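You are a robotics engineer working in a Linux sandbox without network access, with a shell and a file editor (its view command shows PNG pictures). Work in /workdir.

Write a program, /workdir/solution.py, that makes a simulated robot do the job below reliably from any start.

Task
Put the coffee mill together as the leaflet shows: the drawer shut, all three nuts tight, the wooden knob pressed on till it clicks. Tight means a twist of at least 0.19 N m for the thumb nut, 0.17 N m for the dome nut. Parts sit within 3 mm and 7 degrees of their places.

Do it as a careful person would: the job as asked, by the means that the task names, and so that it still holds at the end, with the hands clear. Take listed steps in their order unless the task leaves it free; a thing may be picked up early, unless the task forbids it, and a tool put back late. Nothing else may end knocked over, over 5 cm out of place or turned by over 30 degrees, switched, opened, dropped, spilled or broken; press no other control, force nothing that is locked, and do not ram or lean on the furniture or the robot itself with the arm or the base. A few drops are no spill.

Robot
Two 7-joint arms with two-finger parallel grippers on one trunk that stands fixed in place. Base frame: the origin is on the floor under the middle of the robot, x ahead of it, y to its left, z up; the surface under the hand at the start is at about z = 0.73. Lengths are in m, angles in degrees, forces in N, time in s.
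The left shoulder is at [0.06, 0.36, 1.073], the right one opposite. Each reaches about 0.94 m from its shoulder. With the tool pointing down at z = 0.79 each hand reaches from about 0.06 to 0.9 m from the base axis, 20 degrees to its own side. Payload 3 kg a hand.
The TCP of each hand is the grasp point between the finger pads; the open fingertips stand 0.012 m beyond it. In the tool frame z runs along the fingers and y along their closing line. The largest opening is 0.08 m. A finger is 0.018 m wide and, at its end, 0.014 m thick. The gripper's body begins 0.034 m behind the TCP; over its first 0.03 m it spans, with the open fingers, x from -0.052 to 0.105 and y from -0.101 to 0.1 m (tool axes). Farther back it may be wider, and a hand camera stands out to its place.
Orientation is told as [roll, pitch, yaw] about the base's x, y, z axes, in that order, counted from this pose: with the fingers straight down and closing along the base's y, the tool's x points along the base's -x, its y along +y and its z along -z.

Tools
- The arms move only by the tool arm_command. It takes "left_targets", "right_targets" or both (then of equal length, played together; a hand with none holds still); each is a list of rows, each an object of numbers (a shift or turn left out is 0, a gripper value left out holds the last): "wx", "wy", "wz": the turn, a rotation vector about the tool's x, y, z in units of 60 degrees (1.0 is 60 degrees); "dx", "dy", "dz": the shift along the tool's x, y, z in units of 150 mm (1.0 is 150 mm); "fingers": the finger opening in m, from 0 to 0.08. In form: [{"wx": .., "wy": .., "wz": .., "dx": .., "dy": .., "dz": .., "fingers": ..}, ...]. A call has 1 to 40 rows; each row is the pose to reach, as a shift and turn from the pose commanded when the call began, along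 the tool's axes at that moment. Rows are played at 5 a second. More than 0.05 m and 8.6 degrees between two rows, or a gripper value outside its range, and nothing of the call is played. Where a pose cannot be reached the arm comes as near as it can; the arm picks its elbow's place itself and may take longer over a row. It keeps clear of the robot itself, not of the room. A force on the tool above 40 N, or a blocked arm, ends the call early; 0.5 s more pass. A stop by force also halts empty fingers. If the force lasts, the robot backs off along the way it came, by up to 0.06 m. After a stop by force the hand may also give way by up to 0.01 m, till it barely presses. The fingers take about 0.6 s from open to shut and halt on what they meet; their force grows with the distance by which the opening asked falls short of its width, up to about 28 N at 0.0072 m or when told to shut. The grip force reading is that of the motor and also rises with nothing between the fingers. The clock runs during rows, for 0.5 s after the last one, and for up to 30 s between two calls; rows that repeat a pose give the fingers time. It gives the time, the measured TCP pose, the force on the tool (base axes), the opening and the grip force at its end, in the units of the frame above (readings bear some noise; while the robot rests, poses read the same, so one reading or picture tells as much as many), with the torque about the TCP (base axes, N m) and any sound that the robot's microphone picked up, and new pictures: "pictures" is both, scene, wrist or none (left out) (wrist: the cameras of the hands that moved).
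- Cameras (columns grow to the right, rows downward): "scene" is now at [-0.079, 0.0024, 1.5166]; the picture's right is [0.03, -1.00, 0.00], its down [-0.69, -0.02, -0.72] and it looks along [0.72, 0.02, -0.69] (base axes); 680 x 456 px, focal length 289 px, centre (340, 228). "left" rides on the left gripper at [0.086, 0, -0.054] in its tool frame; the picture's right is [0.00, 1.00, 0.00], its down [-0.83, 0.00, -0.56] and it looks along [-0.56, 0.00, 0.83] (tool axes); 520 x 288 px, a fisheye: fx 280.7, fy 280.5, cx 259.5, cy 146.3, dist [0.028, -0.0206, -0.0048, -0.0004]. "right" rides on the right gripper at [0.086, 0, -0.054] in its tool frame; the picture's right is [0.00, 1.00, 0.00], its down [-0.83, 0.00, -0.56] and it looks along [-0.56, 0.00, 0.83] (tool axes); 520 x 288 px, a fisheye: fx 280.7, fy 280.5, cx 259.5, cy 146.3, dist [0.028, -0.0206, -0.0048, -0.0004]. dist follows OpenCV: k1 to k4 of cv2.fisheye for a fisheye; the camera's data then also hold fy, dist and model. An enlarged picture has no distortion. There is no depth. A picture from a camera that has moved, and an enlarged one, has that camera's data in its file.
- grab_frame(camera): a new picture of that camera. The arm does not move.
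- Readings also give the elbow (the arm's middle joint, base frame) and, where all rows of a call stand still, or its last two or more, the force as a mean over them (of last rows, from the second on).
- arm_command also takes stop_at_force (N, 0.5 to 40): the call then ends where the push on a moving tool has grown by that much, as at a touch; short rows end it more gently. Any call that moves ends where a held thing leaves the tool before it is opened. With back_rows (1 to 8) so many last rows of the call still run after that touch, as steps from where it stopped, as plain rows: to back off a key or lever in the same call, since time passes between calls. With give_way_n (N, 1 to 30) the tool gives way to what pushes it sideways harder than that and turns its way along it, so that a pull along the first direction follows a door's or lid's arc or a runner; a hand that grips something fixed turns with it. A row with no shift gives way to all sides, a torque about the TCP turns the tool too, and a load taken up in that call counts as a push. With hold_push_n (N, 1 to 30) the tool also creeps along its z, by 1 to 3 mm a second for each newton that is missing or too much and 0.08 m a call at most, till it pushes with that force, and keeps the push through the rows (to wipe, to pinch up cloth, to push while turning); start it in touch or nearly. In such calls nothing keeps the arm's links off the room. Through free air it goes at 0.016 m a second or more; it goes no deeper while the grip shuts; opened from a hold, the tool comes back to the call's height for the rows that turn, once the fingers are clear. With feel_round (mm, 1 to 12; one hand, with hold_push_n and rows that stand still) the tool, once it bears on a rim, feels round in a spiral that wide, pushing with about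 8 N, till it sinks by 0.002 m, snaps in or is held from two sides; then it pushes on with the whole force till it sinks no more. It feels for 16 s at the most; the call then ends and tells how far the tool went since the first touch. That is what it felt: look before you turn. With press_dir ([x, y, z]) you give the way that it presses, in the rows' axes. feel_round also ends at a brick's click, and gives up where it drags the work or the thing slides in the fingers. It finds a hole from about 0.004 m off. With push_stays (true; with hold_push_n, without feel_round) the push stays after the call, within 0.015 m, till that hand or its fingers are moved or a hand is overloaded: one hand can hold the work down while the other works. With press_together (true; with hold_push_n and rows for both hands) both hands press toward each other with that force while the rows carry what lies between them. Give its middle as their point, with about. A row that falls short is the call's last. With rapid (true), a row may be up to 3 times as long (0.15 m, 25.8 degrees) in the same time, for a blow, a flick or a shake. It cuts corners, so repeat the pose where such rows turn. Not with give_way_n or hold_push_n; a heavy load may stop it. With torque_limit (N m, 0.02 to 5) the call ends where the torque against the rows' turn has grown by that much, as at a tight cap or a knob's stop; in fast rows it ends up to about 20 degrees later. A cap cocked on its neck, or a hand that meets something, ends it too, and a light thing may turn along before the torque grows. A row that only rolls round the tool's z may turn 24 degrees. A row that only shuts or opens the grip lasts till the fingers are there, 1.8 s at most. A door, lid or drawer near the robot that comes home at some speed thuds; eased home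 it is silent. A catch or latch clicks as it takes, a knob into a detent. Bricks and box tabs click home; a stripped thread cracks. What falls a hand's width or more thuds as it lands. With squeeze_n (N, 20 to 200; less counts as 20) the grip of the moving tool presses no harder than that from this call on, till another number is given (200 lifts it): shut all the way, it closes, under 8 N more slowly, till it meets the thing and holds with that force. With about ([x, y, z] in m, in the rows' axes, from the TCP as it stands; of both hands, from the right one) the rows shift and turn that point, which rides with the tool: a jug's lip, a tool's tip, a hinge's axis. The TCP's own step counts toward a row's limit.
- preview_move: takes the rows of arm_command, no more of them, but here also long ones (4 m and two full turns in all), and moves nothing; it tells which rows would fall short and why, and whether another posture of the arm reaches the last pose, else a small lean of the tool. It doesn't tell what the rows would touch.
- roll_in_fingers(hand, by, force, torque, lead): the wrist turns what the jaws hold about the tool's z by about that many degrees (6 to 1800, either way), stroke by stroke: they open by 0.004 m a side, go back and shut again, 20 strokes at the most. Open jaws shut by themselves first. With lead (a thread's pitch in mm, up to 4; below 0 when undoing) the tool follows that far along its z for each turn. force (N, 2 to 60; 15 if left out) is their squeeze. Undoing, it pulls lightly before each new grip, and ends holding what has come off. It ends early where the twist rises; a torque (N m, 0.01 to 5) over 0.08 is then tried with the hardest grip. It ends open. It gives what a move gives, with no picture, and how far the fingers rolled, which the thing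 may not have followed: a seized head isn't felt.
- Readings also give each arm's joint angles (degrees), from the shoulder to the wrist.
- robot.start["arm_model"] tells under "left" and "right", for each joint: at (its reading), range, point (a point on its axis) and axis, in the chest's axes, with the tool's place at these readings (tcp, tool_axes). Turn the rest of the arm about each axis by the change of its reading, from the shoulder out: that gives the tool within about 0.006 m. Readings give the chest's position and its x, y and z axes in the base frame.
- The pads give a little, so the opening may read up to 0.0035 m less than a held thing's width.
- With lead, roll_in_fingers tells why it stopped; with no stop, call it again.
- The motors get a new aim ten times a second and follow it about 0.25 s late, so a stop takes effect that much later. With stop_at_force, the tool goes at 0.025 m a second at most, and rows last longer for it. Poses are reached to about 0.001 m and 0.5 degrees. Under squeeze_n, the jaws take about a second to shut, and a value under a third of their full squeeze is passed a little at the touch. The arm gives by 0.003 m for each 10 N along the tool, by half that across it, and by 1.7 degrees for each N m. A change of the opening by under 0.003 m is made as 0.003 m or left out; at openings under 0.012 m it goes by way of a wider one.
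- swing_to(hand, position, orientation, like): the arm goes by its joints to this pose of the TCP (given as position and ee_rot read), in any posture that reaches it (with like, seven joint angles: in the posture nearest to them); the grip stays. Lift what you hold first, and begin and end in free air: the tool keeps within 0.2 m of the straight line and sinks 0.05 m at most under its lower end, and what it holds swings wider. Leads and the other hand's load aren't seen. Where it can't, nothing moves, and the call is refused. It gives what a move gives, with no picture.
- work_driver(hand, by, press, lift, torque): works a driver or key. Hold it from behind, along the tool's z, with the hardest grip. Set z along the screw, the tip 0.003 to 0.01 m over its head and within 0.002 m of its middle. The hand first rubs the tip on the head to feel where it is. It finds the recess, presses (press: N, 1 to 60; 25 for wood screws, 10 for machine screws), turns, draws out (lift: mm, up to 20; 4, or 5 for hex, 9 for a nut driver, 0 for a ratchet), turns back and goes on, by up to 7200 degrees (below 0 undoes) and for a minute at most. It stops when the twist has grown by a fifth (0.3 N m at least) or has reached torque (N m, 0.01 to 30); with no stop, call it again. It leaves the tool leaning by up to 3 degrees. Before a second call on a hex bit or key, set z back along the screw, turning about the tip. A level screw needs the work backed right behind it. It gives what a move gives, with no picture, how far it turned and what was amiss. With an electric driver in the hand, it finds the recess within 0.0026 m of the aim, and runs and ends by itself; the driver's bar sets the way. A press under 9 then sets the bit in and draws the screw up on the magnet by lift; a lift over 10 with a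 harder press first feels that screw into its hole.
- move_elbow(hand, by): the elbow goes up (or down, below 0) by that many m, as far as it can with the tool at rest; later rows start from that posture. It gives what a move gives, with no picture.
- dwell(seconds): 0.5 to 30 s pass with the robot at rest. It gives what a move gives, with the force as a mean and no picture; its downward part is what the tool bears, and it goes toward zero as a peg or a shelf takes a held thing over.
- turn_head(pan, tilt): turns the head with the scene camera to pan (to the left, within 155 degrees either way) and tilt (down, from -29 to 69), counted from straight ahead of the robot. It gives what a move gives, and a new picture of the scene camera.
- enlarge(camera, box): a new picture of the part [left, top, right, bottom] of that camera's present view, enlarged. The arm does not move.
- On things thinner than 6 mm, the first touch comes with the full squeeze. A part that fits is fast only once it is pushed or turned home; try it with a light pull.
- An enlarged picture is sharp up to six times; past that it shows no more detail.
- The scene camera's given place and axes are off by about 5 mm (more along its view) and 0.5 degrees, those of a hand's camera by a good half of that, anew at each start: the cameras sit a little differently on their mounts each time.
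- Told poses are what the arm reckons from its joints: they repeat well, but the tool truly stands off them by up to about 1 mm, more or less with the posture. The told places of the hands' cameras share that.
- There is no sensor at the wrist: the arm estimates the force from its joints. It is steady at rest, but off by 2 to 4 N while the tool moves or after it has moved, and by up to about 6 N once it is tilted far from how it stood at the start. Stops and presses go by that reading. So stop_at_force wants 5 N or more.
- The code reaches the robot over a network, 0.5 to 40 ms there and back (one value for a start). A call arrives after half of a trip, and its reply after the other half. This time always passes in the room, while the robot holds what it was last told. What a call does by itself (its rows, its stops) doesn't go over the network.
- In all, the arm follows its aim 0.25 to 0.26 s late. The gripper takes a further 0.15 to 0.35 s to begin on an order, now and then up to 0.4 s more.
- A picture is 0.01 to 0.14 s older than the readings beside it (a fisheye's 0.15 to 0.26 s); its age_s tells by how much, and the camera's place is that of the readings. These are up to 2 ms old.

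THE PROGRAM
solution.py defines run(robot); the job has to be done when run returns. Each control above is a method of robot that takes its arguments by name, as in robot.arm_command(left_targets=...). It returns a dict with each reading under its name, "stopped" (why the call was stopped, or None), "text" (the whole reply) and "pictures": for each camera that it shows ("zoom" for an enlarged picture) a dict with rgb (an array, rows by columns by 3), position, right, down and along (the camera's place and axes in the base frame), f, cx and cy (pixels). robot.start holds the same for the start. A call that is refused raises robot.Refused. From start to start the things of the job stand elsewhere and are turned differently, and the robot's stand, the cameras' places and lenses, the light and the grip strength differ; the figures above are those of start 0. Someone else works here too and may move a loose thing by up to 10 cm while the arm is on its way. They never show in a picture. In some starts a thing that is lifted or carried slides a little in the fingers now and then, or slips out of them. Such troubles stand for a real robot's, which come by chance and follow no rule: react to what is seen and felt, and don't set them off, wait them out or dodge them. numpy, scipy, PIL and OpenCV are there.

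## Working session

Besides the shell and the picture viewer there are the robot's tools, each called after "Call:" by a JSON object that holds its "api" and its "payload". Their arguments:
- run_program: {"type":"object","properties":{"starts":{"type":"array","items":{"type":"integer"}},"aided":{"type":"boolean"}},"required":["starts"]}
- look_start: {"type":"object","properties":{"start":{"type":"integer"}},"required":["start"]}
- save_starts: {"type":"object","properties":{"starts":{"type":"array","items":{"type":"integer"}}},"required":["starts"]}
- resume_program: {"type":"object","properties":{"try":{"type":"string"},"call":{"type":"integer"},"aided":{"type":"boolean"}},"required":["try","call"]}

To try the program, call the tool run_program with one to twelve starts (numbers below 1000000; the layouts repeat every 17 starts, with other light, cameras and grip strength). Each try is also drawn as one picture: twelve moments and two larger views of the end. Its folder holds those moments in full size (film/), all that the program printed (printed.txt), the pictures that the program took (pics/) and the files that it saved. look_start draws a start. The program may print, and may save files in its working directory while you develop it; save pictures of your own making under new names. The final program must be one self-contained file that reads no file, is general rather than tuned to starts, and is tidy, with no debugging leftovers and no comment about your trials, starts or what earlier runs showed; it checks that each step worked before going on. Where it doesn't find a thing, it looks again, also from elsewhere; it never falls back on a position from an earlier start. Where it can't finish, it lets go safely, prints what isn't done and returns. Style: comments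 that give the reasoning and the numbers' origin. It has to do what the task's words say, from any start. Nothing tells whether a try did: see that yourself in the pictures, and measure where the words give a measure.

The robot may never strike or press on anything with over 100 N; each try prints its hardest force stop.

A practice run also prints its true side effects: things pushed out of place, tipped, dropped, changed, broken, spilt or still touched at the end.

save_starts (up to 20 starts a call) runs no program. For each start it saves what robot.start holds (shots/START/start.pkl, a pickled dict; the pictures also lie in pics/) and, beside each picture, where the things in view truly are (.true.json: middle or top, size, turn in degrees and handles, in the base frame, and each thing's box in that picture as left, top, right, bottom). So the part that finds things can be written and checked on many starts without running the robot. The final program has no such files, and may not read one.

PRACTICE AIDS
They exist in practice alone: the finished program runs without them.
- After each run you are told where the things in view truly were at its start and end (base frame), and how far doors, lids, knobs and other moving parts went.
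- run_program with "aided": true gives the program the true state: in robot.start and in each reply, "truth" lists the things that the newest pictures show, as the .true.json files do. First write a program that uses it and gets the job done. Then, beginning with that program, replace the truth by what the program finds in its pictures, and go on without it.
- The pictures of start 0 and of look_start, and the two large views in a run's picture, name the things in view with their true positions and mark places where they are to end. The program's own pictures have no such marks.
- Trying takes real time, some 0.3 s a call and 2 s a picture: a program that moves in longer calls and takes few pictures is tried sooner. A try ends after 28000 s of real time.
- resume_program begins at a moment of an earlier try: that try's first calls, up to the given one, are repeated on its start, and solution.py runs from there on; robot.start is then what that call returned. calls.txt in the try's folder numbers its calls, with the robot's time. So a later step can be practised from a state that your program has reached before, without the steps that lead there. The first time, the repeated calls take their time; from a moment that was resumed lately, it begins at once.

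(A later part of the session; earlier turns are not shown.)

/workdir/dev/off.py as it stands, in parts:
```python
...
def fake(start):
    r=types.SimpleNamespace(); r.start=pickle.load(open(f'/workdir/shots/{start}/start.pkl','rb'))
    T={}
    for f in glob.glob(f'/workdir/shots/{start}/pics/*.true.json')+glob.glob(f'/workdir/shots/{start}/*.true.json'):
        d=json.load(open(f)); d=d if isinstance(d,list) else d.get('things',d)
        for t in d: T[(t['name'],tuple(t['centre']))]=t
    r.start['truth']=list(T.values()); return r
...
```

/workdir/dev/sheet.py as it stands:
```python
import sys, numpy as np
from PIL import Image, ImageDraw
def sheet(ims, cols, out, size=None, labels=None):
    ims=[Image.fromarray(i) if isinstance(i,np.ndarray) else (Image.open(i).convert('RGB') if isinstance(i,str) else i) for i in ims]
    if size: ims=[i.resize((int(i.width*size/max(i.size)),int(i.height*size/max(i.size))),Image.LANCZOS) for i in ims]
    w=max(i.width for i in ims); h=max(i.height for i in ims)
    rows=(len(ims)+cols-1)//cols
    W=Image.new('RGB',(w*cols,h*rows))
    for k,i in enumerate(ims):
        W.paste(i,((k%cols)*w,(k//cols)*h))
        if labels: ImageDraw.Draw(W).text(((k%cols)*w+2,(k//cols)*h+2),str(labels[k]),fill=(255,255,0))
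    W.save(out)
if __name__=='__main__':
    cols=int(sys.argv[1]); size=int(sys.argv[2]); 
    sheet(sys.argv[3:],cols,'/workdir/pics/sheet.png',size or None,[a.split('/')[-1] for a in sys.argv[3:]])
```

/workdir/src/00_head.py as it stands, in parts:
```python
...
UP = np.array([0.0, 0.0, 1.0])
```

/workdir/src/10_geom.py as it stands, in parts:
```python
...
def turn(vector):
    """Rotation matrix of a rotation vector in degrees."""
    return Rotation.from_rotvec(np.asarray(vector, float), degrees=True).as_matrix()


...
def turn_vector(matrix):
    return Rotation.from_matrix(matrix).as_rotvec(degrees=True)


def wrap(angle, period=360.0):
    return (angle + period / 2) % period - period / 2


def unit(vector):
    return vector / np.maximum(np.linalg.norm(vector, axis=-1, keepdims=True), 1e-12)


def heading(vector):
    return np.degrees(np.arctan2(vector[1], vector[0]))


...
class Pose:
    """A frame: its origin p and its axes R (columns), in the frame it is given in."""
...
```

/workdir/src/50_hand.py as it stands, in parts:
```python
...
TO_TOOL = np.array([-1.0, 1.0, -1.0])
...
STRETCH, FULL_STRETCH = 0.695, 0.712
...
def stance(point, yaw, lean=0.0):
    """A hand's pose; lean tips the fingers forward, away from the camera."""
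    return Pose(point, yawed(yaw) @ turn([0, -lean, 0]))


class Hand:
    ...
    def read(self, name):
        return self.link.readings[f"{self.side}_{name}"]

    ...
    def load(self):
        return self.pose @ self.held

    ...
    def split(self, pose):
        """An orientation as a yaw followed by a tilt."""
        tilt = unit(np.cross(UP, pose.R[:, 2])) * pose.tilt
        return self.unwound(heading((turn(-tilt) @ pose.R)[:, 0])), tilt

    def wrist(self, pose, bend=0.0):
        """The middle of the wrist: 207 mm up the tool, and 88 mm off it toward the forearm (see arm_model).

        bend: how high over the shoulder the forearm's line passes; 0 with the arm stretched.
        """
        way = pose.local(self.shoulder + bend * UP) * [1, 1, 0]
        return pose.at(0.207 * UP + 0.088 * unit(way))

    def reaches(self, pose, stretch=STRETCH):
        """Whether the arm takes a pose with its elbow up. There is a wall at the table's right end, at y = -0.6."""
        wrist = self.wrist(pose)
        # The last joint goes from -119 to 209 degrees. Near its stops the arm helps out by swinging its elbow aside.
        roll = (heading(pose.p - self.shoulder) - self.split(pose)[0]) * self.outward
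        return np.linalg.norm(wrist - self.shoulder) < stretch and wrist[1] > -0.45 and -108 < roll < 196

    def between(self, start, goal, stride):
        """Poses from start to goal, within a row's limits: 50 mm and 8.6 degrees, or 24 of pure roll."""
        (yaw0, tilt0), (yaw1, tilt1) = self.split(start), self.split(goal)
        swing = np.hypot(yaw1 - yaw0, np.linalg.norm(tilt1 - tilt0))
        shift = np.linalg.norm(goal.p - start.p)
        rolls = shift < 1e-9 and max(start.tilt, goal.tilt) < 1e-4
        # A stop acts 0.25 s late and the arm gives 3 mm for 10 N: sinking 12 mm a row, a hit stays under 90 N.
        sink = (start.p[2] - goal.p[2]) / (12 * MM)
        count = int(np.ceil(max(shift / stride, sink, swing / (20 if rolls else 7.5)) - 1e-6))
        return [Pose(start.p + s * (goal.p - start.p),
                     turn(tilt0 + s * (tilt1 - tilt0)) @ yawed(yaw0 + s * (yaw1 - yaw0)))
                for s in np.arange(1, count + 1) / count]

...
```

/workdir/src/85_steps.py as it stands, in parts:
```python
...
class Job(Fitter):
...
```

```bash
cd /workdir; grep -h -A1 "MISS" runs/045_start*/printed.txt | grep -v "^--" | grep -v survey | sed 's/T\[[^]]*\]//; s/clock.*//' | cut -c1-200 | awk 'NR<=44'
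```

```text
  MISS r t596 (765.10,-359.40,766.20 r[0.8, 20.2, 171.1]) err [205.55, 0.61, 1.02] [-123.06, 10.39, 122.74] F[0.1, -0.6, 0.0]  gap 0.0241 28.6 stopped in row 1 (right hand): the arm was blocked (forea
   joints [-32.5, 56.7, 34.6, 96.0, -70.7, 28.0, -124.9] 
  MISS r t672 (764.70,-351.60,779.40 r[0.1, 20.0, 171.1]) err [204.84, 8.38, 14.47] [-122.89, 9.76, 122.96] F[-0.3, -0.5, 0.8]  gap 0.0243 28.3 stopped in row 1 (right hand): the arm was blocked (fore
   joints [-33.4, 55.6, 36.4, 97.0, -69.7, 28.8, -125.5] 
  MISS r t749 (626.00,-357.40,810.20 r[-51.2, 25.6, 108.1]) err [65.65, 2.59, 45.91] [53.64, 17.0, -25.39] F[1.4, -3.5, 2.1]  gap 0.0238 27.9 
   joints [84.5, 82.8, -66.7, 133.6, 163.7, 44.3, -208.3] 
  MISS r t834 (767.80,-338.40,784.20 r[0.4, 20.3, 172.2]) err [207.96, 21.61, 19.55] [-123.59, 9.12, 122.77] F[-1.4, -2.4, 0.4]  gap 0.0241 27.5 stopped in row 1 (right hand): the arm was blocked; the
   joints [-31.8, 55.2, 36.1, 96.6, -69.1, 29.0, -125.7] 
  MISS r t567 (567.20,-338.00,808.30 r[-3.0, -53.7, 2.5]) err [7.16, 1.96, 16.77] [-1.79, 7.86, 0.12] F[-1.4, -1.9, -4.9]  gap 0.0091 42.8 
   joints [103.6, 98.9, -63.6, 144.1, 164.1, 48.5, -66.9] 
  MISS r t644 (566.80,-337.60,807.80 r[-3.4, -53.5, 2.7]) err [6.6, 2.31, 16.38] [-2.08, 7.76, 0.07] F[-3.0, -0.9, -2.0]  gap 0.0091 42.8 
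   joints [103.7, 98.8, -63.6, 144.0, 163.6, 48.2, -66.7] 
  MISS r t724 (567.20,-338.70,807.00 r[-3.8, -53.2, 3.7]) err [7.0, 1.49, 16.44] [-2.09, 8.03, 0.51] F[-2.9, -0.1, -1.4]  gap 0.0091 43.3 
   joints [103.4, 98.7, -63.7, 144.1, 163.6, 48.9, -67.6] 
  MISS r t421 (616.90,-277.80,823.20 r[-38.1, -13.0, 76.6]) err [56.99, 42.22, 45.56] [-46.15, 2.13, 54.09] F[0.5, -2.6, -2.9]  gap 0.0258 25.3 
   joints [23.2, 32.6, -13.6, 141.6, 0.4, -32.8, -58.2] 
  MISS r t488 (618.10,-277.20,822.60 r[-38.4, -12.2, 77.3]) err [58.02, 42.78, 45.56] [-47.5, 2.14, 55.13] F[-0.3, -2.6, -2.8]  gap 0.026 24.6 
   joints [25.6, 33.2, -16.0, 141.3, -0.6, -32.8, -57.2] 
  MISS r t554 (616.70,-278.50,823.30 r[-38.1, -13.0, 75.7]) err [57.36, 41.47, 46.15] [-46.7, 2.52, 53.76] F[-0.7, -2.9, -3.5]  gap 0.0258 25.4 
   joints [23.9, 32.7, -13.8, 141.6, 1.8, -32.7, -58.2] 
  MISS r t624 (617.80,-276.80,823.50 r[-38.3, -12.2, 77.1]) err [58.12, 43.17, 46.41] [-47.67, 2.39, 54.97] F[0.2, -1.6, -2.8]  gap 0.0258 25.4 
   joints [27.7, 33.3, -18.3, 141.4, -2.1, -32.5, -54.9] 
  MISS r t484 (569.50,-357.50,807.60 r[-6.6, -52.6, 6.4]) err [9.61, 2.44, 16.26] [-4.16, 8.97, 0.83] F[1.2, -0.9, -2.0]  gap 0.0091 44.1 
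   joints [97.0, 91.6, -65.0, 143.7, 163.3, 48.7, -78.5] 
  MISS r t827 (770.40,-340.80,766.50 r[-0.3, -14.7, 39.7]) err [210.45, -0.8, 1.26] [104.36, 37.2, -104.42] F[0.0, 1.9, 1.5]  gap 0.0242 29.1 stopped in row 1 (right hand): the arm was blocked (forear
   joints [-31.7, 58.4, 35.6, 93.0, -38.8, 29.8, -19.9] 
  MISS r t382 (609.70,-281.40,776.50 r[-5.4, 26.0, 28.6]) err [49.91, 18.62, -14.53] [-27.37, 84.0, 20.86] F[-0.5, -0.4, -2.3]  gap 0.009 35.0 stopped in row 3 (right hand): the arm was blocked (forea
   joints [-39.1, 66.5, 62.1, 100.2, -64.9, 86.8, 18.5] 
  MISS r t458 (609.90,-276.80,776.50 r[-4.8, 26.7, 28.0]) err [49.94, 23.06, -15.47] [-26.45, 84.92, 20.84] F[-1.0, -0.5, -1.1]  gap 0.009 34.7 stopped in row 3 (right hand): the arm was blocked (fore
   joints [-39.0, 68.2, 63.3, 98.9, -65.0, 88.6, 19.2] 
  MISS r t534 (610.90,-283.40,776.90 r[-4.4, 27.3, 26.9]) err [50.83, 16.6, -14.27] [-25.43, 85.87, 19.74] F[-3.3, -2.4, -3.2]  gap 0.009 35.1 stopped in row 3 (right hand): the arm was blocked (forea
   joints [-38.9, 67.5, 62.3, 98.3, -63.3, 88.4, 18.9] 
  MISS r t608 (601.80,-280.80,785.50 r[-8.4, 14.5, 22.5]) err [41.89, 19.18, -5.89] [-23.15, 73.3, 15.35] F[-0.4, -2.0, -2.0]  gap 0.009 35.3 stopped in row 5 (right hand): the arm was blocked; the co
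   joints [-39.5, 51.9, 54.2, 112.4, -59.8, 65.3, 25.3] 
  MISS r t449 (789.00,-369.20,765.60 r[-0.2, -14.6, 58.4]) err [229.22, -9.2, 0.76] [91.56, 51.01, -91.87] F[0.3, 0.3, -3.9]  gap 0.0237 32.0 stopped in row 1 (right hand): the arm was blocked; the co
   joints [-32.1, 62.1, 36.4, 84.5, -29.8, 37.6, -49.2] 
  MISS r t518 (789.60,-370.20,765.40 r[-0.2, -14.6, 60.4]) err [229.36, -10.2, 0.44] [90.17, 52.21, -90.63] F[1.0, 0.2, -1.9]  gap 0.0239 32.0 stopped in row 1 (right hand): the arm was blocked (forea
   joints [-32.0, 62.4, 36.4, 83.9, -29.4, 38.5, -51.6] 
```

```bash
cd /workdir; python3 - <<'E'
import pickle,numpy as np
s=pickle.load(open('shots/0/start.pkl','rb'))
for side in ('left','right'):
    m=s['arm_model'][side]
    for k,v in m.items():
        if isinstance(v,list) and isinstance(v[0],dict):
            for j in v: print(side,j)
        else: print(side,k,v)
E
grep -l "def fk\|def ik" dev/*.py; grep -h "TOPPLED" -A2 runs/045_start*/printed.txt | grep "T " | awk '{print $2,$3,$(NF-2)}' | sort | uniq -c | tr '\n' ';'
```

```text
left at [17.69, 9.77, 4.15, 100.33, -0.76, 69.89, 22.06]
left range [[-164.0, 164.0], [-99.0, 99.0], [-164.0, 164.0], [6.0, 174.0], [-164.0, 164.0], [-33.0, 179.0], [-209.0, 119.0]]
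left point [[0.06, 0.36, 0.0], [0.06, 0.36, 0.0], [0.1111, 0.3437, 0.3114], [0.1866, 0.3134, 0.2974], [0.5475, 0.1684, 0.2431], [0.5475, 0.1684, 0.2431], [0.6292, 0.1354, 0.1362]]
left axis [[0.0, 0.0, -1.0], [0.3038, 0.9527, 0.0], [-0.1618, 0.0516, -0.9855], [0.371, 0.9286, -0.0123], [-0.8707, 0.3524, 0.3432], [0.3752, 0.9269, 0.0002], [-0.0007, 0.0001, 1.0]]
left slides [False, False, False, False, False, False, False]
left tcp [0.6293, 0.1354, 0.0362]
left tool_axes [[-1.0, -0.0004, -0.0007], [-0.0004, 1.0, -0.0001], [0.0007, -0.0001, -1.0]]
right at [7.23, -7.9, 5.9, 123.49, 0.89, 64.36, 12.69]
right range [[-164.0, 164.0], [-99.0, 99.0], [-164.0, 164.0], [6.0, 174.0], [-164.0, 164.0], [-33.0, 179.0], [-209.0, 119.0]]
right point [[0.06, -0.36, 0.0], [0.06, -0.36, 0.0], [0.0169, -0.3655, 0.313], [0.0965, -0.3468, 0.3243], [0.4688, -0.2617, 0.2326], [0.4688, -0.2617, 0.2326], [0.5547, -0.2424, 0.1256]]
right axis [[0.0, 0.0, 1.0], [-0.1258, 0.9921, 0.0], [-0.1364, -0.0173, 0.9905], [-0.2262, 0.974, -0.0141], [0.8796, 0.198, -0.4325], [-0.2196, 0.9756, -0.0001], [0.0004, 0.0, -1.0]]
right slides [False, False, False, False, False, False, False]
right tcp [0.5547, -0.2424, 0.0256]
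right tool_axes [[-1.0, 0.0001, -0.0004], [0.0001, 1.0, 0.0], [0.0004, 0.0, -1.0]]
      1 brass bush 0;      1 cone burr 0;      1 cone burr 89;      1 cone burr 92;      3 cone burr 96;      1 dome nut 0;      1 dome nut 180;      3 dome nut 90;      5 steel collar 0;      1 steel collar 180;      3 thumb nut 0;      2 thumb nut 180;      1 thumb nut 66;      2 wooden knob 83;      1 wooden knob 84;
```

```bash
cd /workdir; sed -n '/^#22 /,$p' runs/045_start0/printed.txt | grep -v "fit\[" | sed -n 1,16p | cut -c1-170; sed -n 372,386p runs/045_start0/calls.txt | tr '\n' ';'; echo; grep -h "  elbow" runs/044_start[24791]/printed.txt | cut -c1-100 | awk '{print}' | head -50
```

```text
#22 topple dome nut
  take dome nut right t507 (778.53,-360.10,745.00 r[0.0, 0.0, -0.01])
  elbow left [0.17, 0.45, 1.37] -> [0.16, 0.4, 1.38] 1.0s
  elbow right [0.36, -0.29, 1.19] -> [0.36, -0.31, 1.19] 1.3s
  taken gap 0.0241 28.1
TOPPLED dome nut lean 35
   T dome nut [0.768, -0.36, 0.743] yaw -9.0 tilt 90 [0.729, 0.756]
== state t2 call 351 t 542.0 cpu 70
Trying again: the dome nut was not where it should be.
  RECOVER t542 call 351
   T dome nut [0.768, -0.36, 0.743] yaw -9.0 tilt 90 [0.729, 0.756]
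  elbow left [0.05, 0.5, 1.37] -> [0.04, 0.43, 1.39] 1.3s
  survey t557 ['dome nut 12 tilt 90']
  take dome nut right t557 (764.83,-359.38,746.20 r[0.0, 20.0, 169.21])
  taken gap 0.0241 28.4
  STOP r t596 (765.10,-359.40,766.20 r[0.8, 20.2, 171.1]) F[0.1, -0.6, 0.0] T[0.05, 0.13, 0.19] gap 0.0241 28.6 stopped in row 1 (right hand): the arm was blocked (forear
372 580.6 s arm_command;373 580.6 s enlarge;374 582.4 s arm_command;375 582.4 s enlarge;376 585.5 s arm_command;377 585.5 s enlarge;378 587.4 s arm_command;379 588.3 s arm_command;380 589.2 s arm_command;381 590.1 s arm_command;382 592.2 s arm_command;383 593.1 s arm_command;384 594.0 s arm_command;385 596.3 s arm_command;386 596.3 s enlarge;
  elbow left [0.31, 0.36, 1.28] -> [0.31, 0.34, 1.28] 1.0s
  elbow left [0.26, 0.39, 1.33] -> [0.26, 0.37, 1.33] 1.0s
  elbow right [0.31, -0.32, 1.28] -> [0.27, -0.25, 1.3] 1.4s
  elbow right [0.25, -0.33, 1.33] -> [0.24, -0.31, 1.34] 1.0s
  elbow left [0.31, 0.31, 1.28] -> [0.3, 0.29, 1.29] 1.0s
  elbow left [0.26, 0.34, 1.33] -> [0.25, 0.32, 1.34] 1.1s
  elbow right [0.34, -0.25, 1.2] -> [0.32, -0.22, 1.21] 1.1s
  elbow right [0.32, -0.24, 1.23] -> [0.29, -0.21, 1.25] 1.2s
  elbow right [0.25, -0.14, 1.22] -> [0.26, -0.15, 1.23] 1.0s
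  elbow right [0.23, -0.21, 1.31] -> [0.25, -0.24, 1.31] 1.1s
  elbow right [0.25, -0.36, 1.34] -> [0.25, -0.34, 1.34] 1.1s
  elbow left [0.33, 0.31, 1.25] -> [0.3, 0.26, 1.27] 1.2s
  elbow left [0.29, 0.26, 1.28] -> [0.29, 0.28, 1.29] 1.3s
  elbow right [0.34, -0.27, 1.22] -> [0.33, -0.25, 1.23] 1.3s
  elbow right [0.33, -0.27, 1.24] -> [0.32, -0.25, 1.24] 1.0s
  elbow right [0.31, -0.23, 1.24] -> [0.32, -0.25, 1.24] 1.0s
  elbow right [0.34, -0.39, 1.24] -> [0.34, -0.37, 1.24] 1.0s
  elbow right [0.24, -0.15, 1.25] -> [0.25, -0.17, 1.25] 1.0s
  elbow right [0.36, -0.49, 1.1] -> [0.36, -0.49, 1.1] 0.8s
  elbow right [0.36, -0.49, 1.1] -> [0.36, -0.49, 1.1] 0.8s
  elbow right [0.36, -0.49, 1.11] -> [0.36, -0.49, 1.12] 0.8s
  elbow right [0.36, -0.49, 1.1] -> [0.36, -0.49, 1.1] 0.8s
  elbow right [0.36, -0.49, 1.11] -> [0.36, -0.49, 1.11] 0.8s
  elbow right [0.36, -0.49, 1.1] -> [0.36, -0.49, 1.1] 0.8s
  elbow right [0.36, -0.49, 1.09] -> [0.36, -0.49, 1.09] 0.8s
  elbow left [0.32, 0.33, 1.27] -> [0.31, 0.31, 1.27] 1.0s
  elbow left [0.27, 0.37, 1.32] -> [0.27, 0.35, 1.33] 1.0s
  elbow right [0.32, -0.3, 1.26] -> [0.29, -0.24, 1.27] 1.2s
  elbow right [0.3, -0.3, 1.28] -> [0.29, -0.28, 1.29] 1.0s
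  elbow right [0.28, -0.31, 1.31] -> [0.27, -0.29, 1.32] 1.0s
  elbow left [0.24, 0.35, 1.34] -> [0.23, 0.33, 1.35] 1.1s
  elbow left [0.23, 0.31, 1.34] -> [0.21, 0.27, 1.35] 1.5s
  elbow left [0.32, 0.33, 1.27] -> [0.31, 0.31, 1.28] 1.1s
  elbow left [0.31, 0.34, 1.28] -> [0.31, 0.32, 1.28] 0.9s
  elbow left [0.27, 0.37, 1.33] -> [0.24, 0.31, 1.34] 1.5s
  elbow right [0.32, -0.23, 1.22] -> [0.3, -0.2, 1.23] 1.2s
  elbow right [0.24, -0.19, 1.29] -> [0.25, -0.21, 1.29] 1.1s
  elbow right [0.28, -0.4, 1.32] -> [0.27, -0.38, 1.32] 1.0s
  elbow left [0.32, 0.29, 1.25] -> [0.33, 0.31, 1.26] 1.0s
  elbow left [0.26, 0.36, 1.33] -> [0.25, 0.35, 1.34] 1.0s
  elbow left [0.33, 0.32, 1.26] -> [0.3, 0.28, 1.27] 1.3s
  elbow right [0.34, -0.25, 1.2] -> [0.34, -0.24, 1.2] 1.3s
  elbow right [0.33, -0.39, 1.25] -> [0.33, -0.37, 1.25] 1.0s
  elbow right [0.27, -0.24, 1.29] -> [0.28, -0.26, 1.29] 1.5s
  elbow right [0.28, -0.26, 1.29] -> [0.29, -0.31, 1.3] 1.1s
  elbow left [0.22, 0.38, 1.36] -> [0.21, 0.33, 1.36] 1.6s
  elbow left [0.32, 0.38, 1.27] -> [0.32, 0.36, 1.27] 1.0s
  elbow left [0.27, 0.42, 1.32] -> [0.26, 0.36, 1.33] 1.3s
  elbow right [0.28, -0.34, 1.31] -> [0.27, -0.31, 1.32] 1.1s
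  elbow right [0.27, -0.36, 1.32] -> [0.26, -0.33, 1.33] 1.1s
```

```bash
cd /workdir; f(){ sed -n "/^#2. topple $2/,\$p" runs/045_start$1/printed.txt | grep -v "elbow\|RECOVER\|^== \|Trying" | sed 's/ d\[[^]]*\]//; s/T\[[^]]*\]//' | sed -n "$3p" | cut -c1-130; echo; }; f 5 thumb 5,13; f 8 cone 5,16; f 13 cone 5,14; f 15 cone 5,42
```

```text
  fit[78] thumb (632.14,283.91,729.67 r[0.0, 0.0, -0.0]) sup[0.97]
  taken gap 0.0237 29.0
TOPPLED thumb nut lean -45
   T thumb nut [0.663, 0.268, 0.741] yaw -35.0 tilt 180 [0.73, 0.752]
   T thumb nut [0.687, 0.282, 0.741] yaw -7.0 tilt 0 [0.73, 0.752]
   T thumb nut [0.663, 0.268, 0.741] yaw -35.0 tilt 180 [0.73, 0.752]
   T thumb nut [0.687, 0.282, 0.741] yaw -7.0 tilt 0 [0.73, 0.752]
  survey t533 []
  take thumb nut left t533 (660.93,269.00,749.00 r[0.0, 0.0, 21.39])

  fit[100] cone (600.91,-307.69,729.86 r[0.0, 0.0, 0.0]) sup[0.75]
  taken gap 0.0099 32.4
TOPPLED cone burr lean -45
   T cone burr [0.63, -0.328, 0.744] yaw 19.0 tilt 89 [0.724, 0.765]
   T cone burr [0.63, -0.328, 0.744] yaw 19.0 tilt 89 [0.724, 0.765]
  survey t695 ['cone burr 19 tilt 0']
  take cone burr right t695 (648.90,-332.56,818.00 r[0.0, 0.0, 17.67])
  fit[107] cone (641.24,-339.83,729.96 r[0.0, 0.0, -0.0]) sup[0.21, 0.17]
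  fit[108] cone (649.02,-332.57,729.98 r[0.0, 0.0, 0.0]) sup[0.25, 0.25]
   T cone burr [0.63, -0.328, 0.744] yaw 19.0 tilt 89 [0.724, 0.765]
  survey t732 ['cone burr 39 tilt 0']
  take cone burr right t732 (592.29,-336.86,818.00 r[0.0, 0.0, 32.49])

  fit[59] cone (621.41,-280.76,730.06 r[0.0, 0.0, -0.0]) sup[0.8]
  taken gap 0.0097 30.3
TOPPLED cone burr lean -45
   T cone burr [0.645, -0.254, 0.742] yaw 42.0 tilt 92 [0.721, 0.764]
   T cone burr [0.645, -0.254, 0.742] yaw 42.0 tilt 92 [0.721, 0.764]
  survey t426 ['cone burr 51 tilt 0']
  take cone burr right t426 (604.55,-285.34,818.00 r[0.0, 0.0, 22.81])
  fit[64] cone (608.29,-286.45,730.03 r[0.0, 0.0, -0.0]) sup[0.41, 0.27]
  fit[65] cone (606.55,-284.40,729.93 r[0.0, 0.0, -0.0]) sup[0.36, 0.26]
   T cone burr [0.645, -0.254, 0.742] yaw 42.0 tilt 92 [0.721, 0.764]

  fit[48] cone (646.42,-338.65,729.93 r[0.0, 0.0, -0.0]) sup[0.75]
  taken gap 0.0099 44.2
TOPPLED cone burr lean -45
   T cone burr [0.669, -0.329, 0.739] yaw 30.0 tilt 96 [0.714, 0.764]
   T cone burr [0.669, -0.329, 0.739] yaw 30.0 tilt 96 [0.714, 0.764]
  survey t354 ['cone burr 58 tilt 97']
  take cone burr right t354 (657.95,-341.28,747.07 r[0.0, 35.0, 34.05])
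  fit[53] cone (621.05,-358.35,745.47 r[-180.0, 83.4, -147.03]) sup[0.57, 0.36, 0.53]
  fit[54] cone (623.64,-362.38,745.28 r[-180.0, 83.4, -146.92]) sup[0.4, 0.4, 0.55]
   T cone burr [0.669, -0.329, 0.739] yaw 30.0 tilt 96 [0.714, 0.764]
  survey t387 ['cone burr 57 tilt 97']
  take cone burr right t387 (656.12,-337.25,747.07 r[0.0, 35.0, 30.33])
  fit[58] cone (621.57,-359.13,745.56 r[-180.0, 83.4, -148.36]) sup[0.29, 0.62, 0.52]
  fit[59] cone (621.57,-359.11,745.55 r[-180.0, 83.4, -148.36]) sup[0.29, 0.62, 0.52]
   T cone burr [0.669, -0.329, 0.739] yaw 30.0 tilt 96 [0.714, 0.764]
  survey t419 ['cone burr 57 tilt 97']
  take cone burr right t419 (655.56,-336.56,747.07 r[0.0, 35.0, 31.47])
  fit[63] cone (621.39,-359.05,745.68 r[-180.0, 83.4, -148.64]) sup[0.33, 0.62, 0.45]
  fit[64] cone (621.73,-359.42,745.00 r[-180.0, 83.4, -146.51]) sup[0.48, 0.42, 0.41]
   T cone burr [0.669, -0.329, 0.739] yaw 30.0 tilt 96 [0.714, 0.764]
  survey t452 ['cone burr 58 tilt 97']
  take cone burr right t452 (658.04,-341.11,747.07 r[0.0, 35.0, 34.04])
  fit[68] cone (621.33,-358.52,745.35 r[-180.0, 83.4, -146.92]) sup[0.57, 0.4, 0.6]
  fit[69] cone (623.75,-362.42,745.15 r[-180.0, 83.4, -147.02]) sup[0.38, 0.33, 0.54]
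  fit[70] cone (621.17,-358.44,745.33 r[180.0, 83.4, -147.17]) sup[0.62]
  taken gap 0.0091 44.0
  MISS r t484 (569.50,-357.50,807.60 r[-6.6, -52.6, 6.4]) err [9.61, 2.44, 16.26] [-4.16, 8.97, 0.83] F[1.2, -0.9, -2.0]  gap 0.00
   joints [97.0, 91.6, -65.0, 143.7, 163.3, 48.7, -78.5] clock: 483.8 left_position: [0.4797, 0.3302, 1.0001] left_ee_rot: [0.0, -
  load[72] cone burr seen d [-0.04, 0.47, 0.37] [-0.01, 1.04, 0.08] [0.8, 0.41] across 1.96 SLID  gap 0.0091
  STOP r t498 (632.40,-353.70,791.30 r[0.7, -60.6, -107.4]) F[-1.2, -0.7, 5.2]  gap 0.0091 43.6 stopped in row 3 (right hand): the
  STOP r t499 (632.90,-353.90,790.90 r[0.4, -60.3, -107.0]) F[-1.1, 1.2, 1.1]  gap 0.0091 43.9 stopped in row 3 (right hand): the 
  lowered cone burr: 19.56 above, F [-1.1, 1.2, 1.1]
  take cone burr right t503 (631.91,-358.95,818.00 r[0.0, 0.0, 30.11])
  fit[73] cone (631.13,-360.38,730.25 r[0.0, 0.0, -106.63]) sup[0.71, 0.73]
  fit[74] cone (631.13,-360.37,730.25 r[0.0, 0.0, -106.63]) sup[0.72, 0.73]
  fit[75] cone (631.73,-360.27,729.94 r[0.0, 0.0, -106.63]) sup[0.81]
  taken gap 0.0099 43.9
  load[76] cone burr seen d [-0.52, -0.08, 2.12] [0.1, -2.4, 0.02] [0.83, 0.89] across 1.17   gap 0.0099
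```

```bash
cd /workdir; python3 dev/sheet.py 3 350 runs/045_start5/v079_toppled.jpg $(ls runs/045_start5/v08[0-9]_thumb.jpg | head -1) runs/045_start8/v107_cone.jpg runs/045_start13/v064_cone.jpg runs/045_start15/v053_cone.jpg runs/045_start15/v068_cone.jpg runs/045_start15/v072_held.jpg runs/045_start0/v079_dome.jpg $(ls runs/045_start11/v*_knob.jpg | sed -n 5p)
```

```text
(no output)
```

View /workdir/pics/sheet.png

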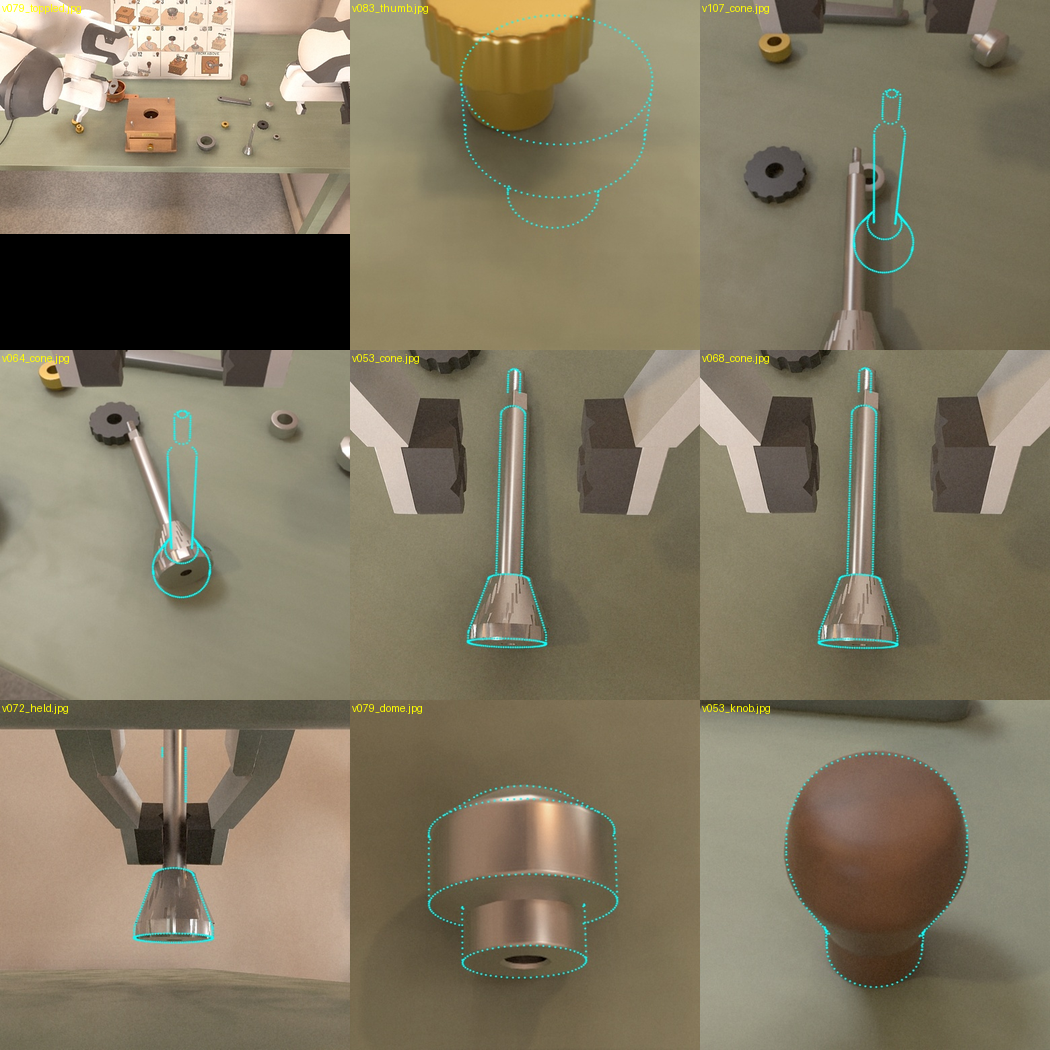

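```bash
cd /workdir; for f in runs/0[2-4]*/printed.txt; do case $f in *045*) continue;; esac; grep -B4 -A2 "Trying again: the .* was not" $f | awk -v f=$f '/taken gap/{t=1} /fit\[/{t=0} /load\[/{l=1} /Trying/{m=$0; sub("Trying again: the ","",m); sub(" was not.*","",m)} /^   T /{if(t||l)print f, (t?"after take":"after load"), $0; t=0;l=0}' ; done | sed 's/runs.//; s/.printed.txt//' | cut -c1-130; grep -h -c "taken gap" runs/0[2-4]*/printed.txt | paste -sd+ | bc; grep -l "not where" runs/045*/printed.txt | wc -l; grep -h "KEY" runs/0[34]*/printed.txt | sed 's/KEY t[0-9.]* call [0-9]*//' | cut -c1-90 | sed 's/[0-9.]\+/N/g' | sort | uniq -c | sort -rn | head -12
```

```text
040_start12 after take    T copper hopper [0.796, 0.208, 0.753] yaw 21.0 tilt 0 [0.73, 0.777]
044_start7 after take    T steel collar [0.663, -0.217, 0.735] yaw 4.0 tilt 0 [0.73, 0.74]
044_start9 after take    T copper hopper [0.645, 0.214, 0.753] yaw -1.0 tilt 0 [0.73, 0.777]
8
    130    hardest press of base, trunk or arm so far N N
      9    heard snap
      2    the right tool went since the first touch [-N, N, -N]
      1    the right tool went since the first touch [N, N, -N]
      1    the right tool went since the first touch [-N, -N, -N]bash: bc: command not found
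```

```bash
cd /workdir; for f in runs/0[2-4]*/printed.txt; do case $f in *045*) continue;; esac; awk -v f=$f '/^  take /{tk=$0; split($0,a," t"); tt=$0} /taken gap/{t=1} /lowered|^#/{t=0} /RECOVER/{if(t){r=$2; getline; print f, substr(tk,8,60), r, substr($0,1,80)}; t=0}' $f; done | sed 's/runs.//; s/.printed.txt//; s/ r\[.*\])\?\s*t/ t/' | cut -c1-170;  cat runs/0[2-4]*/printed.txt | grep -c "taken gap"; grep -h "hardest press" runs/04*/printed.txt | sed 's/.*far//' | sort -n | uniq -c | tail -5; grep -l "hardest press" runs/04*/printed.txt
```

```text
027_start0 cone burr right t297 (603.96,-198.78,818.00 r[0.0, 0.0, 31.5 t320    T cone burr [0.634, -0.018, 0.788] yaw -86.0 tilt 3 [0.73, 0.846]
027_start1 cone burr right t436 (586.03,-160.39,818.00 r[0.0, 0.0, 20.7 t465   fit[56] case (653.01,80.12,729.67 r[0.0, 0.0, 0.14]) d[-0.15, -0.12, -0.14] su
029_start0 hopper left t359 (819.55,169.60,780.00 t381    T copper hopper [0.819, 0.17, 0.753] yaw 18.0 tilt 0 [0.73, 0.777]
030_start0 setting ring right t1312 (693.08,-292.94,743.50 r[0.0, 0.0,  t1350    T setting ring [0.663, 0.103, 0.874] yaw -12.0 tilt 0 [0.87, 0.878]
032_start15 wooden knob right t1399 (649.43,-53.61,924.20 r[0.0, 0.0, -1 t1432    T mill case [0.628, 0.125, 0.78] yaw 21.0 tilt 0 [0.73, 0.831]
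033_start0 ring burr right t264 (615.15,-66.78,759.50 r[0.0, 0.0, 57.84 t282 the ring burr was not where it should be; trying again
033_start0 ring burr right t327 (615.22,-67.49,759.50 r[0.0, 0.0, 57.78 t347 the ring burr was not where it should be; trying again
033_start0 setting ring right t1119 (693.65,-293.00,743.50 r[0.0, 0.0,  t1163    T cone burr [0.648, 0.095, 0.85] yaw -2.0 tilt 0 [0.793, 0.907]
033_start12 setting ring right t1270 (635.99,-182.38,743.50 r[0.0, 0.0,  t1294    T setting ring [0.64, -0.094, 0.734] yaw -29.0 tilt 0 [0.73, 0.738]
033_start12 crank right t1456 (770.63,-61.88,743.50 t1494    T cone burr [0.647, 0.051, 0.85] yaw -9.0 tilt 0 [0.793, 0.907]
033_start2 case right t140 (826.23,-53.68,819.00 t160 the case was not where it should be; trying again
033_start3 thumb nut left t819 (684.63,293.06,753.00 thumb nut (1.46,0.08,-19.68 r[-5.28, -13.71, 21.55]) seen d [5.42, -
040_start12 hopper left t386 (807.83,235.19,780.00 t413    T copper hopper [0.796, 0.208, 0.753] yaw 21.0 tilt 0 [0.73, 0.777]
044_start7 steel collar right t1128 (658.01,-216.39,743.50 r[0.0, 0.0,  t1152    T steel collar [0.663, -0.217, 0.735] yaw 4.0 tilt 0 [0.73, 0.74]
044_start9 hopper left t463 (650.27,219.82,780.00 t486    T copper hopper [0.645, 0.214, 0.753] yaw -1.0 tilt 0 [0.73, 0.777]
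285
      9  49 N
    121  107 N
runs/045_start0/printed.txt
runs/045_start6/printed.txt
```

```bash
cd /workdir; cat dev/p1.py; sed -n 83,246p src/10_geom.py | grep -n -A22 "^class Shape"
```

```text
exec(open('/workdir/dev/off.py').read())
import collections
def layout(s):
    out,T=pickle.load(open(glob.glob(f'/workdir/runs/02[56]_start{s}/survey.pkl')[0],'rb')); return T
class Sim(Job):
    log=[]
    def take(self,part,grip):
        h=grip.hand; part.held=True; h.part,h.grip,h.held=part,grip,grip.pose.inverse(); g=part.pose@grip.pose
        self.log.append((part.name,h.side[0],round(h.split(g)[0]),round(g.tilt)))
    def fetch(self,part,hands): self.take(part,self.grip_for(part,hands[0]))
    def use(self,hand): pass
    def set_down(self,hand,pose):
        hand.part.pose=pose; hand.part.held=False; hand.part=None; self.log.append(('->',np.round(pose.p[:2],2).tolist(),round(pose.yaw)))
def setup(s):
    r=fake(0); r.start['truth']=layout(s); J=Sim(r); from_truth(J); B=J.bench
    a,b=B.thumb_nuts
    if a.place.p[1]<b.place.p[1]: a.place,b.place=b.place,a.place
    return J
def order(J):
    B=J.bench; L,R=J.left,J.right
    return [(B.ring_burr,R,(0,0,69,0)),(B.cone_burr,R,(0,0,63,0)),(B.hopper,L,(0,0,85,45)),(B.thumb_nuts[0],L,(-50,50,90,0)),(B.thumb_nuts[1],L,(50,-50,90,0)),
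      (B.bush,R,(0,0,127,0)),(B.setting_ring,R,(0,0,140,0)),(B.collar,R,(0,0,148,0)),(B.crank,R,(0,0,159,0)),(B.dome_nut,R,(0,0,167,0)),(B.knob,R,(0,-92,168,0))]
def snapshot(J): return [(p.base,p.place,p.held) for p in J.bench.parts]
def restore(J,S):
    for p,(a,b,c) in zip(J.bench.parts,S): p.base,p.place,p.held=a,b,c
    for h in J.hands: h.part=None
def shifted(J,part,rng):
    while True:
        a,r=rng.uniform(0,6.283),rng.uniform(.05,.1); P=part.pose.shifted([r*np.cos(a),r*np.sin(a),0]); H=P.at(part.shape.hull)
        if H[:,0].min()>.55 and H[:,0].max()<.94 and P.p[1]>-.42 and apart(part.shape,P,J.bench.things(part))>.015: return P
if __name__=='__main__':
  N=int(sys.argv[1]); rng=np.random.default_rng(1); bad=collections.Counter(); tot=collections.Counter()
  for s in map(int,sys.argv[2:]):
    J=setup(s); B=J.bench; t0=time.process_time(); J.log.clear()
    J.place_case(); B.case.done=True; J.left.part=None; B.drawer.held=False; B.drawer.rest_on(B.case,J.seat(*DRAWER_SEAT))
    base=[x for x in J.log if x[0] not in('drawer',)]; fails=[]; t1=time.process_time()-t0
    for part,hand,seat in order(J):
        S=snapshot(J)
        for k in range(N):
            part.pose=P=shifted(J,part,rng); tot[part.name]+=1
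            try: J.fetch(part,[hand])
            except Trouble as e:
                bad[part.name]+=1; th=B.things(part)
                why='reach' if not any(find_grips(h,part,P,[],False) for h in J.hands) else 'mill' if not any(find_grips(h,part,P,[(q.shape,q.pose) for q in B.standing(part) if q.base or q is B.case],False) for h in J.hands) else 'parts' if not any(find_grips(h,part,P,th,False) for h in J.hands) else 'spot'
                fails.append(f"{part.name.split()[-2:][0]}({P.p[0]:.2f},{P.p[1]:.2f}){why}")
            restore(J,S)
        J.log.clear()
        try: J.fetch(part,[hand])
        except Trouble as e: print('!!',e)
        if len(J.log)>1: base+=J.log[:-1]
        hand.part=None; part.held=False; part.rest_on(B.case,J.seat(*seat))
    print(s,f'{t1:.0f}s {time.process_time()-t0:.0f}s',' '.join(str(x[0])+str(x[1:]).replace(' ','').replace("'",'') for x in base),'\n   F',' '.join(fails),flush=True)
  print({k:f'{bad[k]}/{tot[k]}' for k in tot})
120:class Shape:
121-    """spacing: mm between the edge points that stand for it."""
122-
123-    def __init__(self, spacing, *bodies):
124-        self.spacing, self.bodies = spacing, bodies
125-        corners = np.vstack([self.edges(eye)[0] for eye in np.eye(3)[:2]])
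126-        self.low, self.high = corners.min(axis=0), corners.max(axis=0)
127-        self.middle = (self.low + self.high) / 2
128-        self.radius = float(np.linalg.norm(corners - self.middle, axis=1).max())
129-        self.girth = float(np.linalg.norm(corners[:, :2], axis=1).max())  # about its z axis
130-        self.round = bool(self.girth < 1.1 * min(*self.high[:2], *-self.low[:2]))
131-        self.hull = corners[::max(1, len(corners) // 150)]
132-
133-    def distance(self, points):
134-        """From the nearest of the points to the shape, its hollows filled; below 0 inside it."""
135-        rough = np.linalg.norm(points - np.clip(points, self.low, self.high), axis=1)
136-        if rough.min() > 40 * MM:
137-            return float(rough.min())
138-        near = points[rough <= 50 * MM] / MM
139-        return min(50, *(float(body.distance(near).min()) for body in self.bodies if not body.cut)) * MM
140-
141-    def edges(self, eye, thin=1.0):
142-        found = [body.edges(eye / MM, self.spacing * thin) for body in self.bodies]
```

```bash
cd /workdir; python3 - <<'E'
p='src/50_hand.py'; s=open(p).read()
old=s[s.index("    def reaches(self"):s.index("    def between(self")]
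new='''    def bends_to(self, pose):
        """Whether the wrist takes a pose with the elbow up.

        Where it does not, the arm swings its elbow aside, and there is a wall at the table's right end, at y = -0.6.
        """
        span = self.wrist(pose) - self.shoulder
        ahead, length = unit(span * [1, 1, 0]), min(np.linalg.norm(span), 0.719)
        # Forearm (0.393 m) and upper arm (0.327 m) make a triangle with the span; the elbow's crook adds 12 degrees.
        dip = np.arccos((0.393 ** 2 - 0.327 ** 2 + length ** 2) / (2 * 0.393 * length)) - np.arcsin(span[2] / length)
        dip, down = np.degrees(dip) + 12, np.degrees(np.arctan2(pose.R[2, 2], -pose.R[:, 2] @ ahead))
        slope = np.radians(min(dip, down - 20))
        roll = heading(ahead) - self.split(pose)[0]
        roll += wrap(heading((np.cos(slope) * ahead - np.sin(slope) * UP) @ pose.R) - roll)
        # The sixth joint lifts the fingers 33 degrees over the forearm's line; the seventh rolls from -119 to 209.
        return span[1] + self.shoulder[1] > -0.45 and down > dip - 22 and -108 < roll * self.outward < 196

    def reaches(self, pose, stretch=STRETCH):
        return np.linalg.norm(self.wrist(pose) - self.shoulder) < stretch and self.bends_to(pose)

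'''
s=s.replace(old,new); open(p,'w').write(s)
E
cat > dev/k1.py <<'E'
exec(open('/workdir/dev/off.py').read())
from scipy.optimize import least_squares
r=fake(0); J=Job(r)
def fk(side,q):
    m=r.start['arm_model'][side]; P=Pose(np.array(m['tcp']),np.array(m['tool_axes']).T); E=np.array(m['point'][3],float)
    for k in range(6,-1,-1):
        R=turn(np.array(m['axis'][k])*(q[k]-m['at'][k])); c=np.array(m['point'][k])
        P=Pose(c+R@(P.p-c),R@P.R)
        if k<3: E=c+R@(E-c)
    return Pose(P.p+[0,0,1.073],P.R@np.diag(TO_TOOL)),E+[0,0,1.073]
def ik(h,pose):
    lo,hi=np.array(r.start['arm_model'][h.side]['range']).T; hi=hi+[0,0,0,0,0,0,90]; lo=lo-[0,0,0,0,0,40,90]
    q=np.array([0,20,0,100,0,50,0.]); start=fk(h.side,q)[0]; start=Pose(start.p,start.R); I=[0,1,3,4,5,6]
    for g in h.between(start,pose,0.08)[::2]+[pose]:
        def f(x):
            q[I]=x; P=fk(h.side,q)[0]; return np.r_[(P.p-g.p)*1000,turn_vector(P.R@g.R.T)*3]
        s=least_squares(f,np.clip(q[I],lo[I]+.1,hi[I]-.1),bounds=(lo[I],hi[I]),max_nfev=15); q[I]=s.x
    return q.copy(),np.linalg.norm(s.fun)
if __name__=='__main__':
    rng=np.random.default_rng(0); n=0
    while n<150:
        h=J.hands[n%2]; p=[rng.uniform(.55,.88),h.outward*rng.uniform(-.1,.38),0.75]; yaw=rng.uniform(-180,180); lean=rng.choice([-50,-35,15,28,45])
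        pose=stance(p,yaw,lean)
        if not h.reaches(pose): continue
        n+=1; q,e=ik(h,pose)
        if e>1 or abs(q[4])>100 or q[5]<-25 or not -200<q[6]<112: print(h.side,np.round(p,2),round(yaw),lean,np.round(q),round(e,1))
E
OMP_NUM_THREADS=1 timeout 550 python3 dev/k1.py
```

```text
right [ 0.76 -0.36  0.75] -47 45 [  3.  50.   0.  97. -89.  33. 129.] 0.0
left [0.77 0.08 0.75] 27 45 [ 25.  60.   0.  79. -76.  35. 115.] 0.0
left [0.84 0.33 0.75] -163 -50 [  -0.   62.    0.   75. -114.   14.  -54.] 0.0
right [ 0.62 -0.17  0.75] 35 28 [  25.   40.    0.  114.  109.    5. -118.] 0.0
left [0.61 0.13 0.75] 30 28 [ 23.  39.   0. 116. -73.  23. 120.] 0.0
right [ 0.78 -0.16  0.75] -22 45 [ 16.  57.   0.  85. -91.  26. 119.] 0.0
right [ 0.76 -0.01  0.75] 21 45 [  21.   65.    0.   70. -109.    0.  110.] 0.0
right [0.8  0.   0.75] -149 -50 [  33.   74.    0.   56.  107.   -2. -285.] 0.0
```

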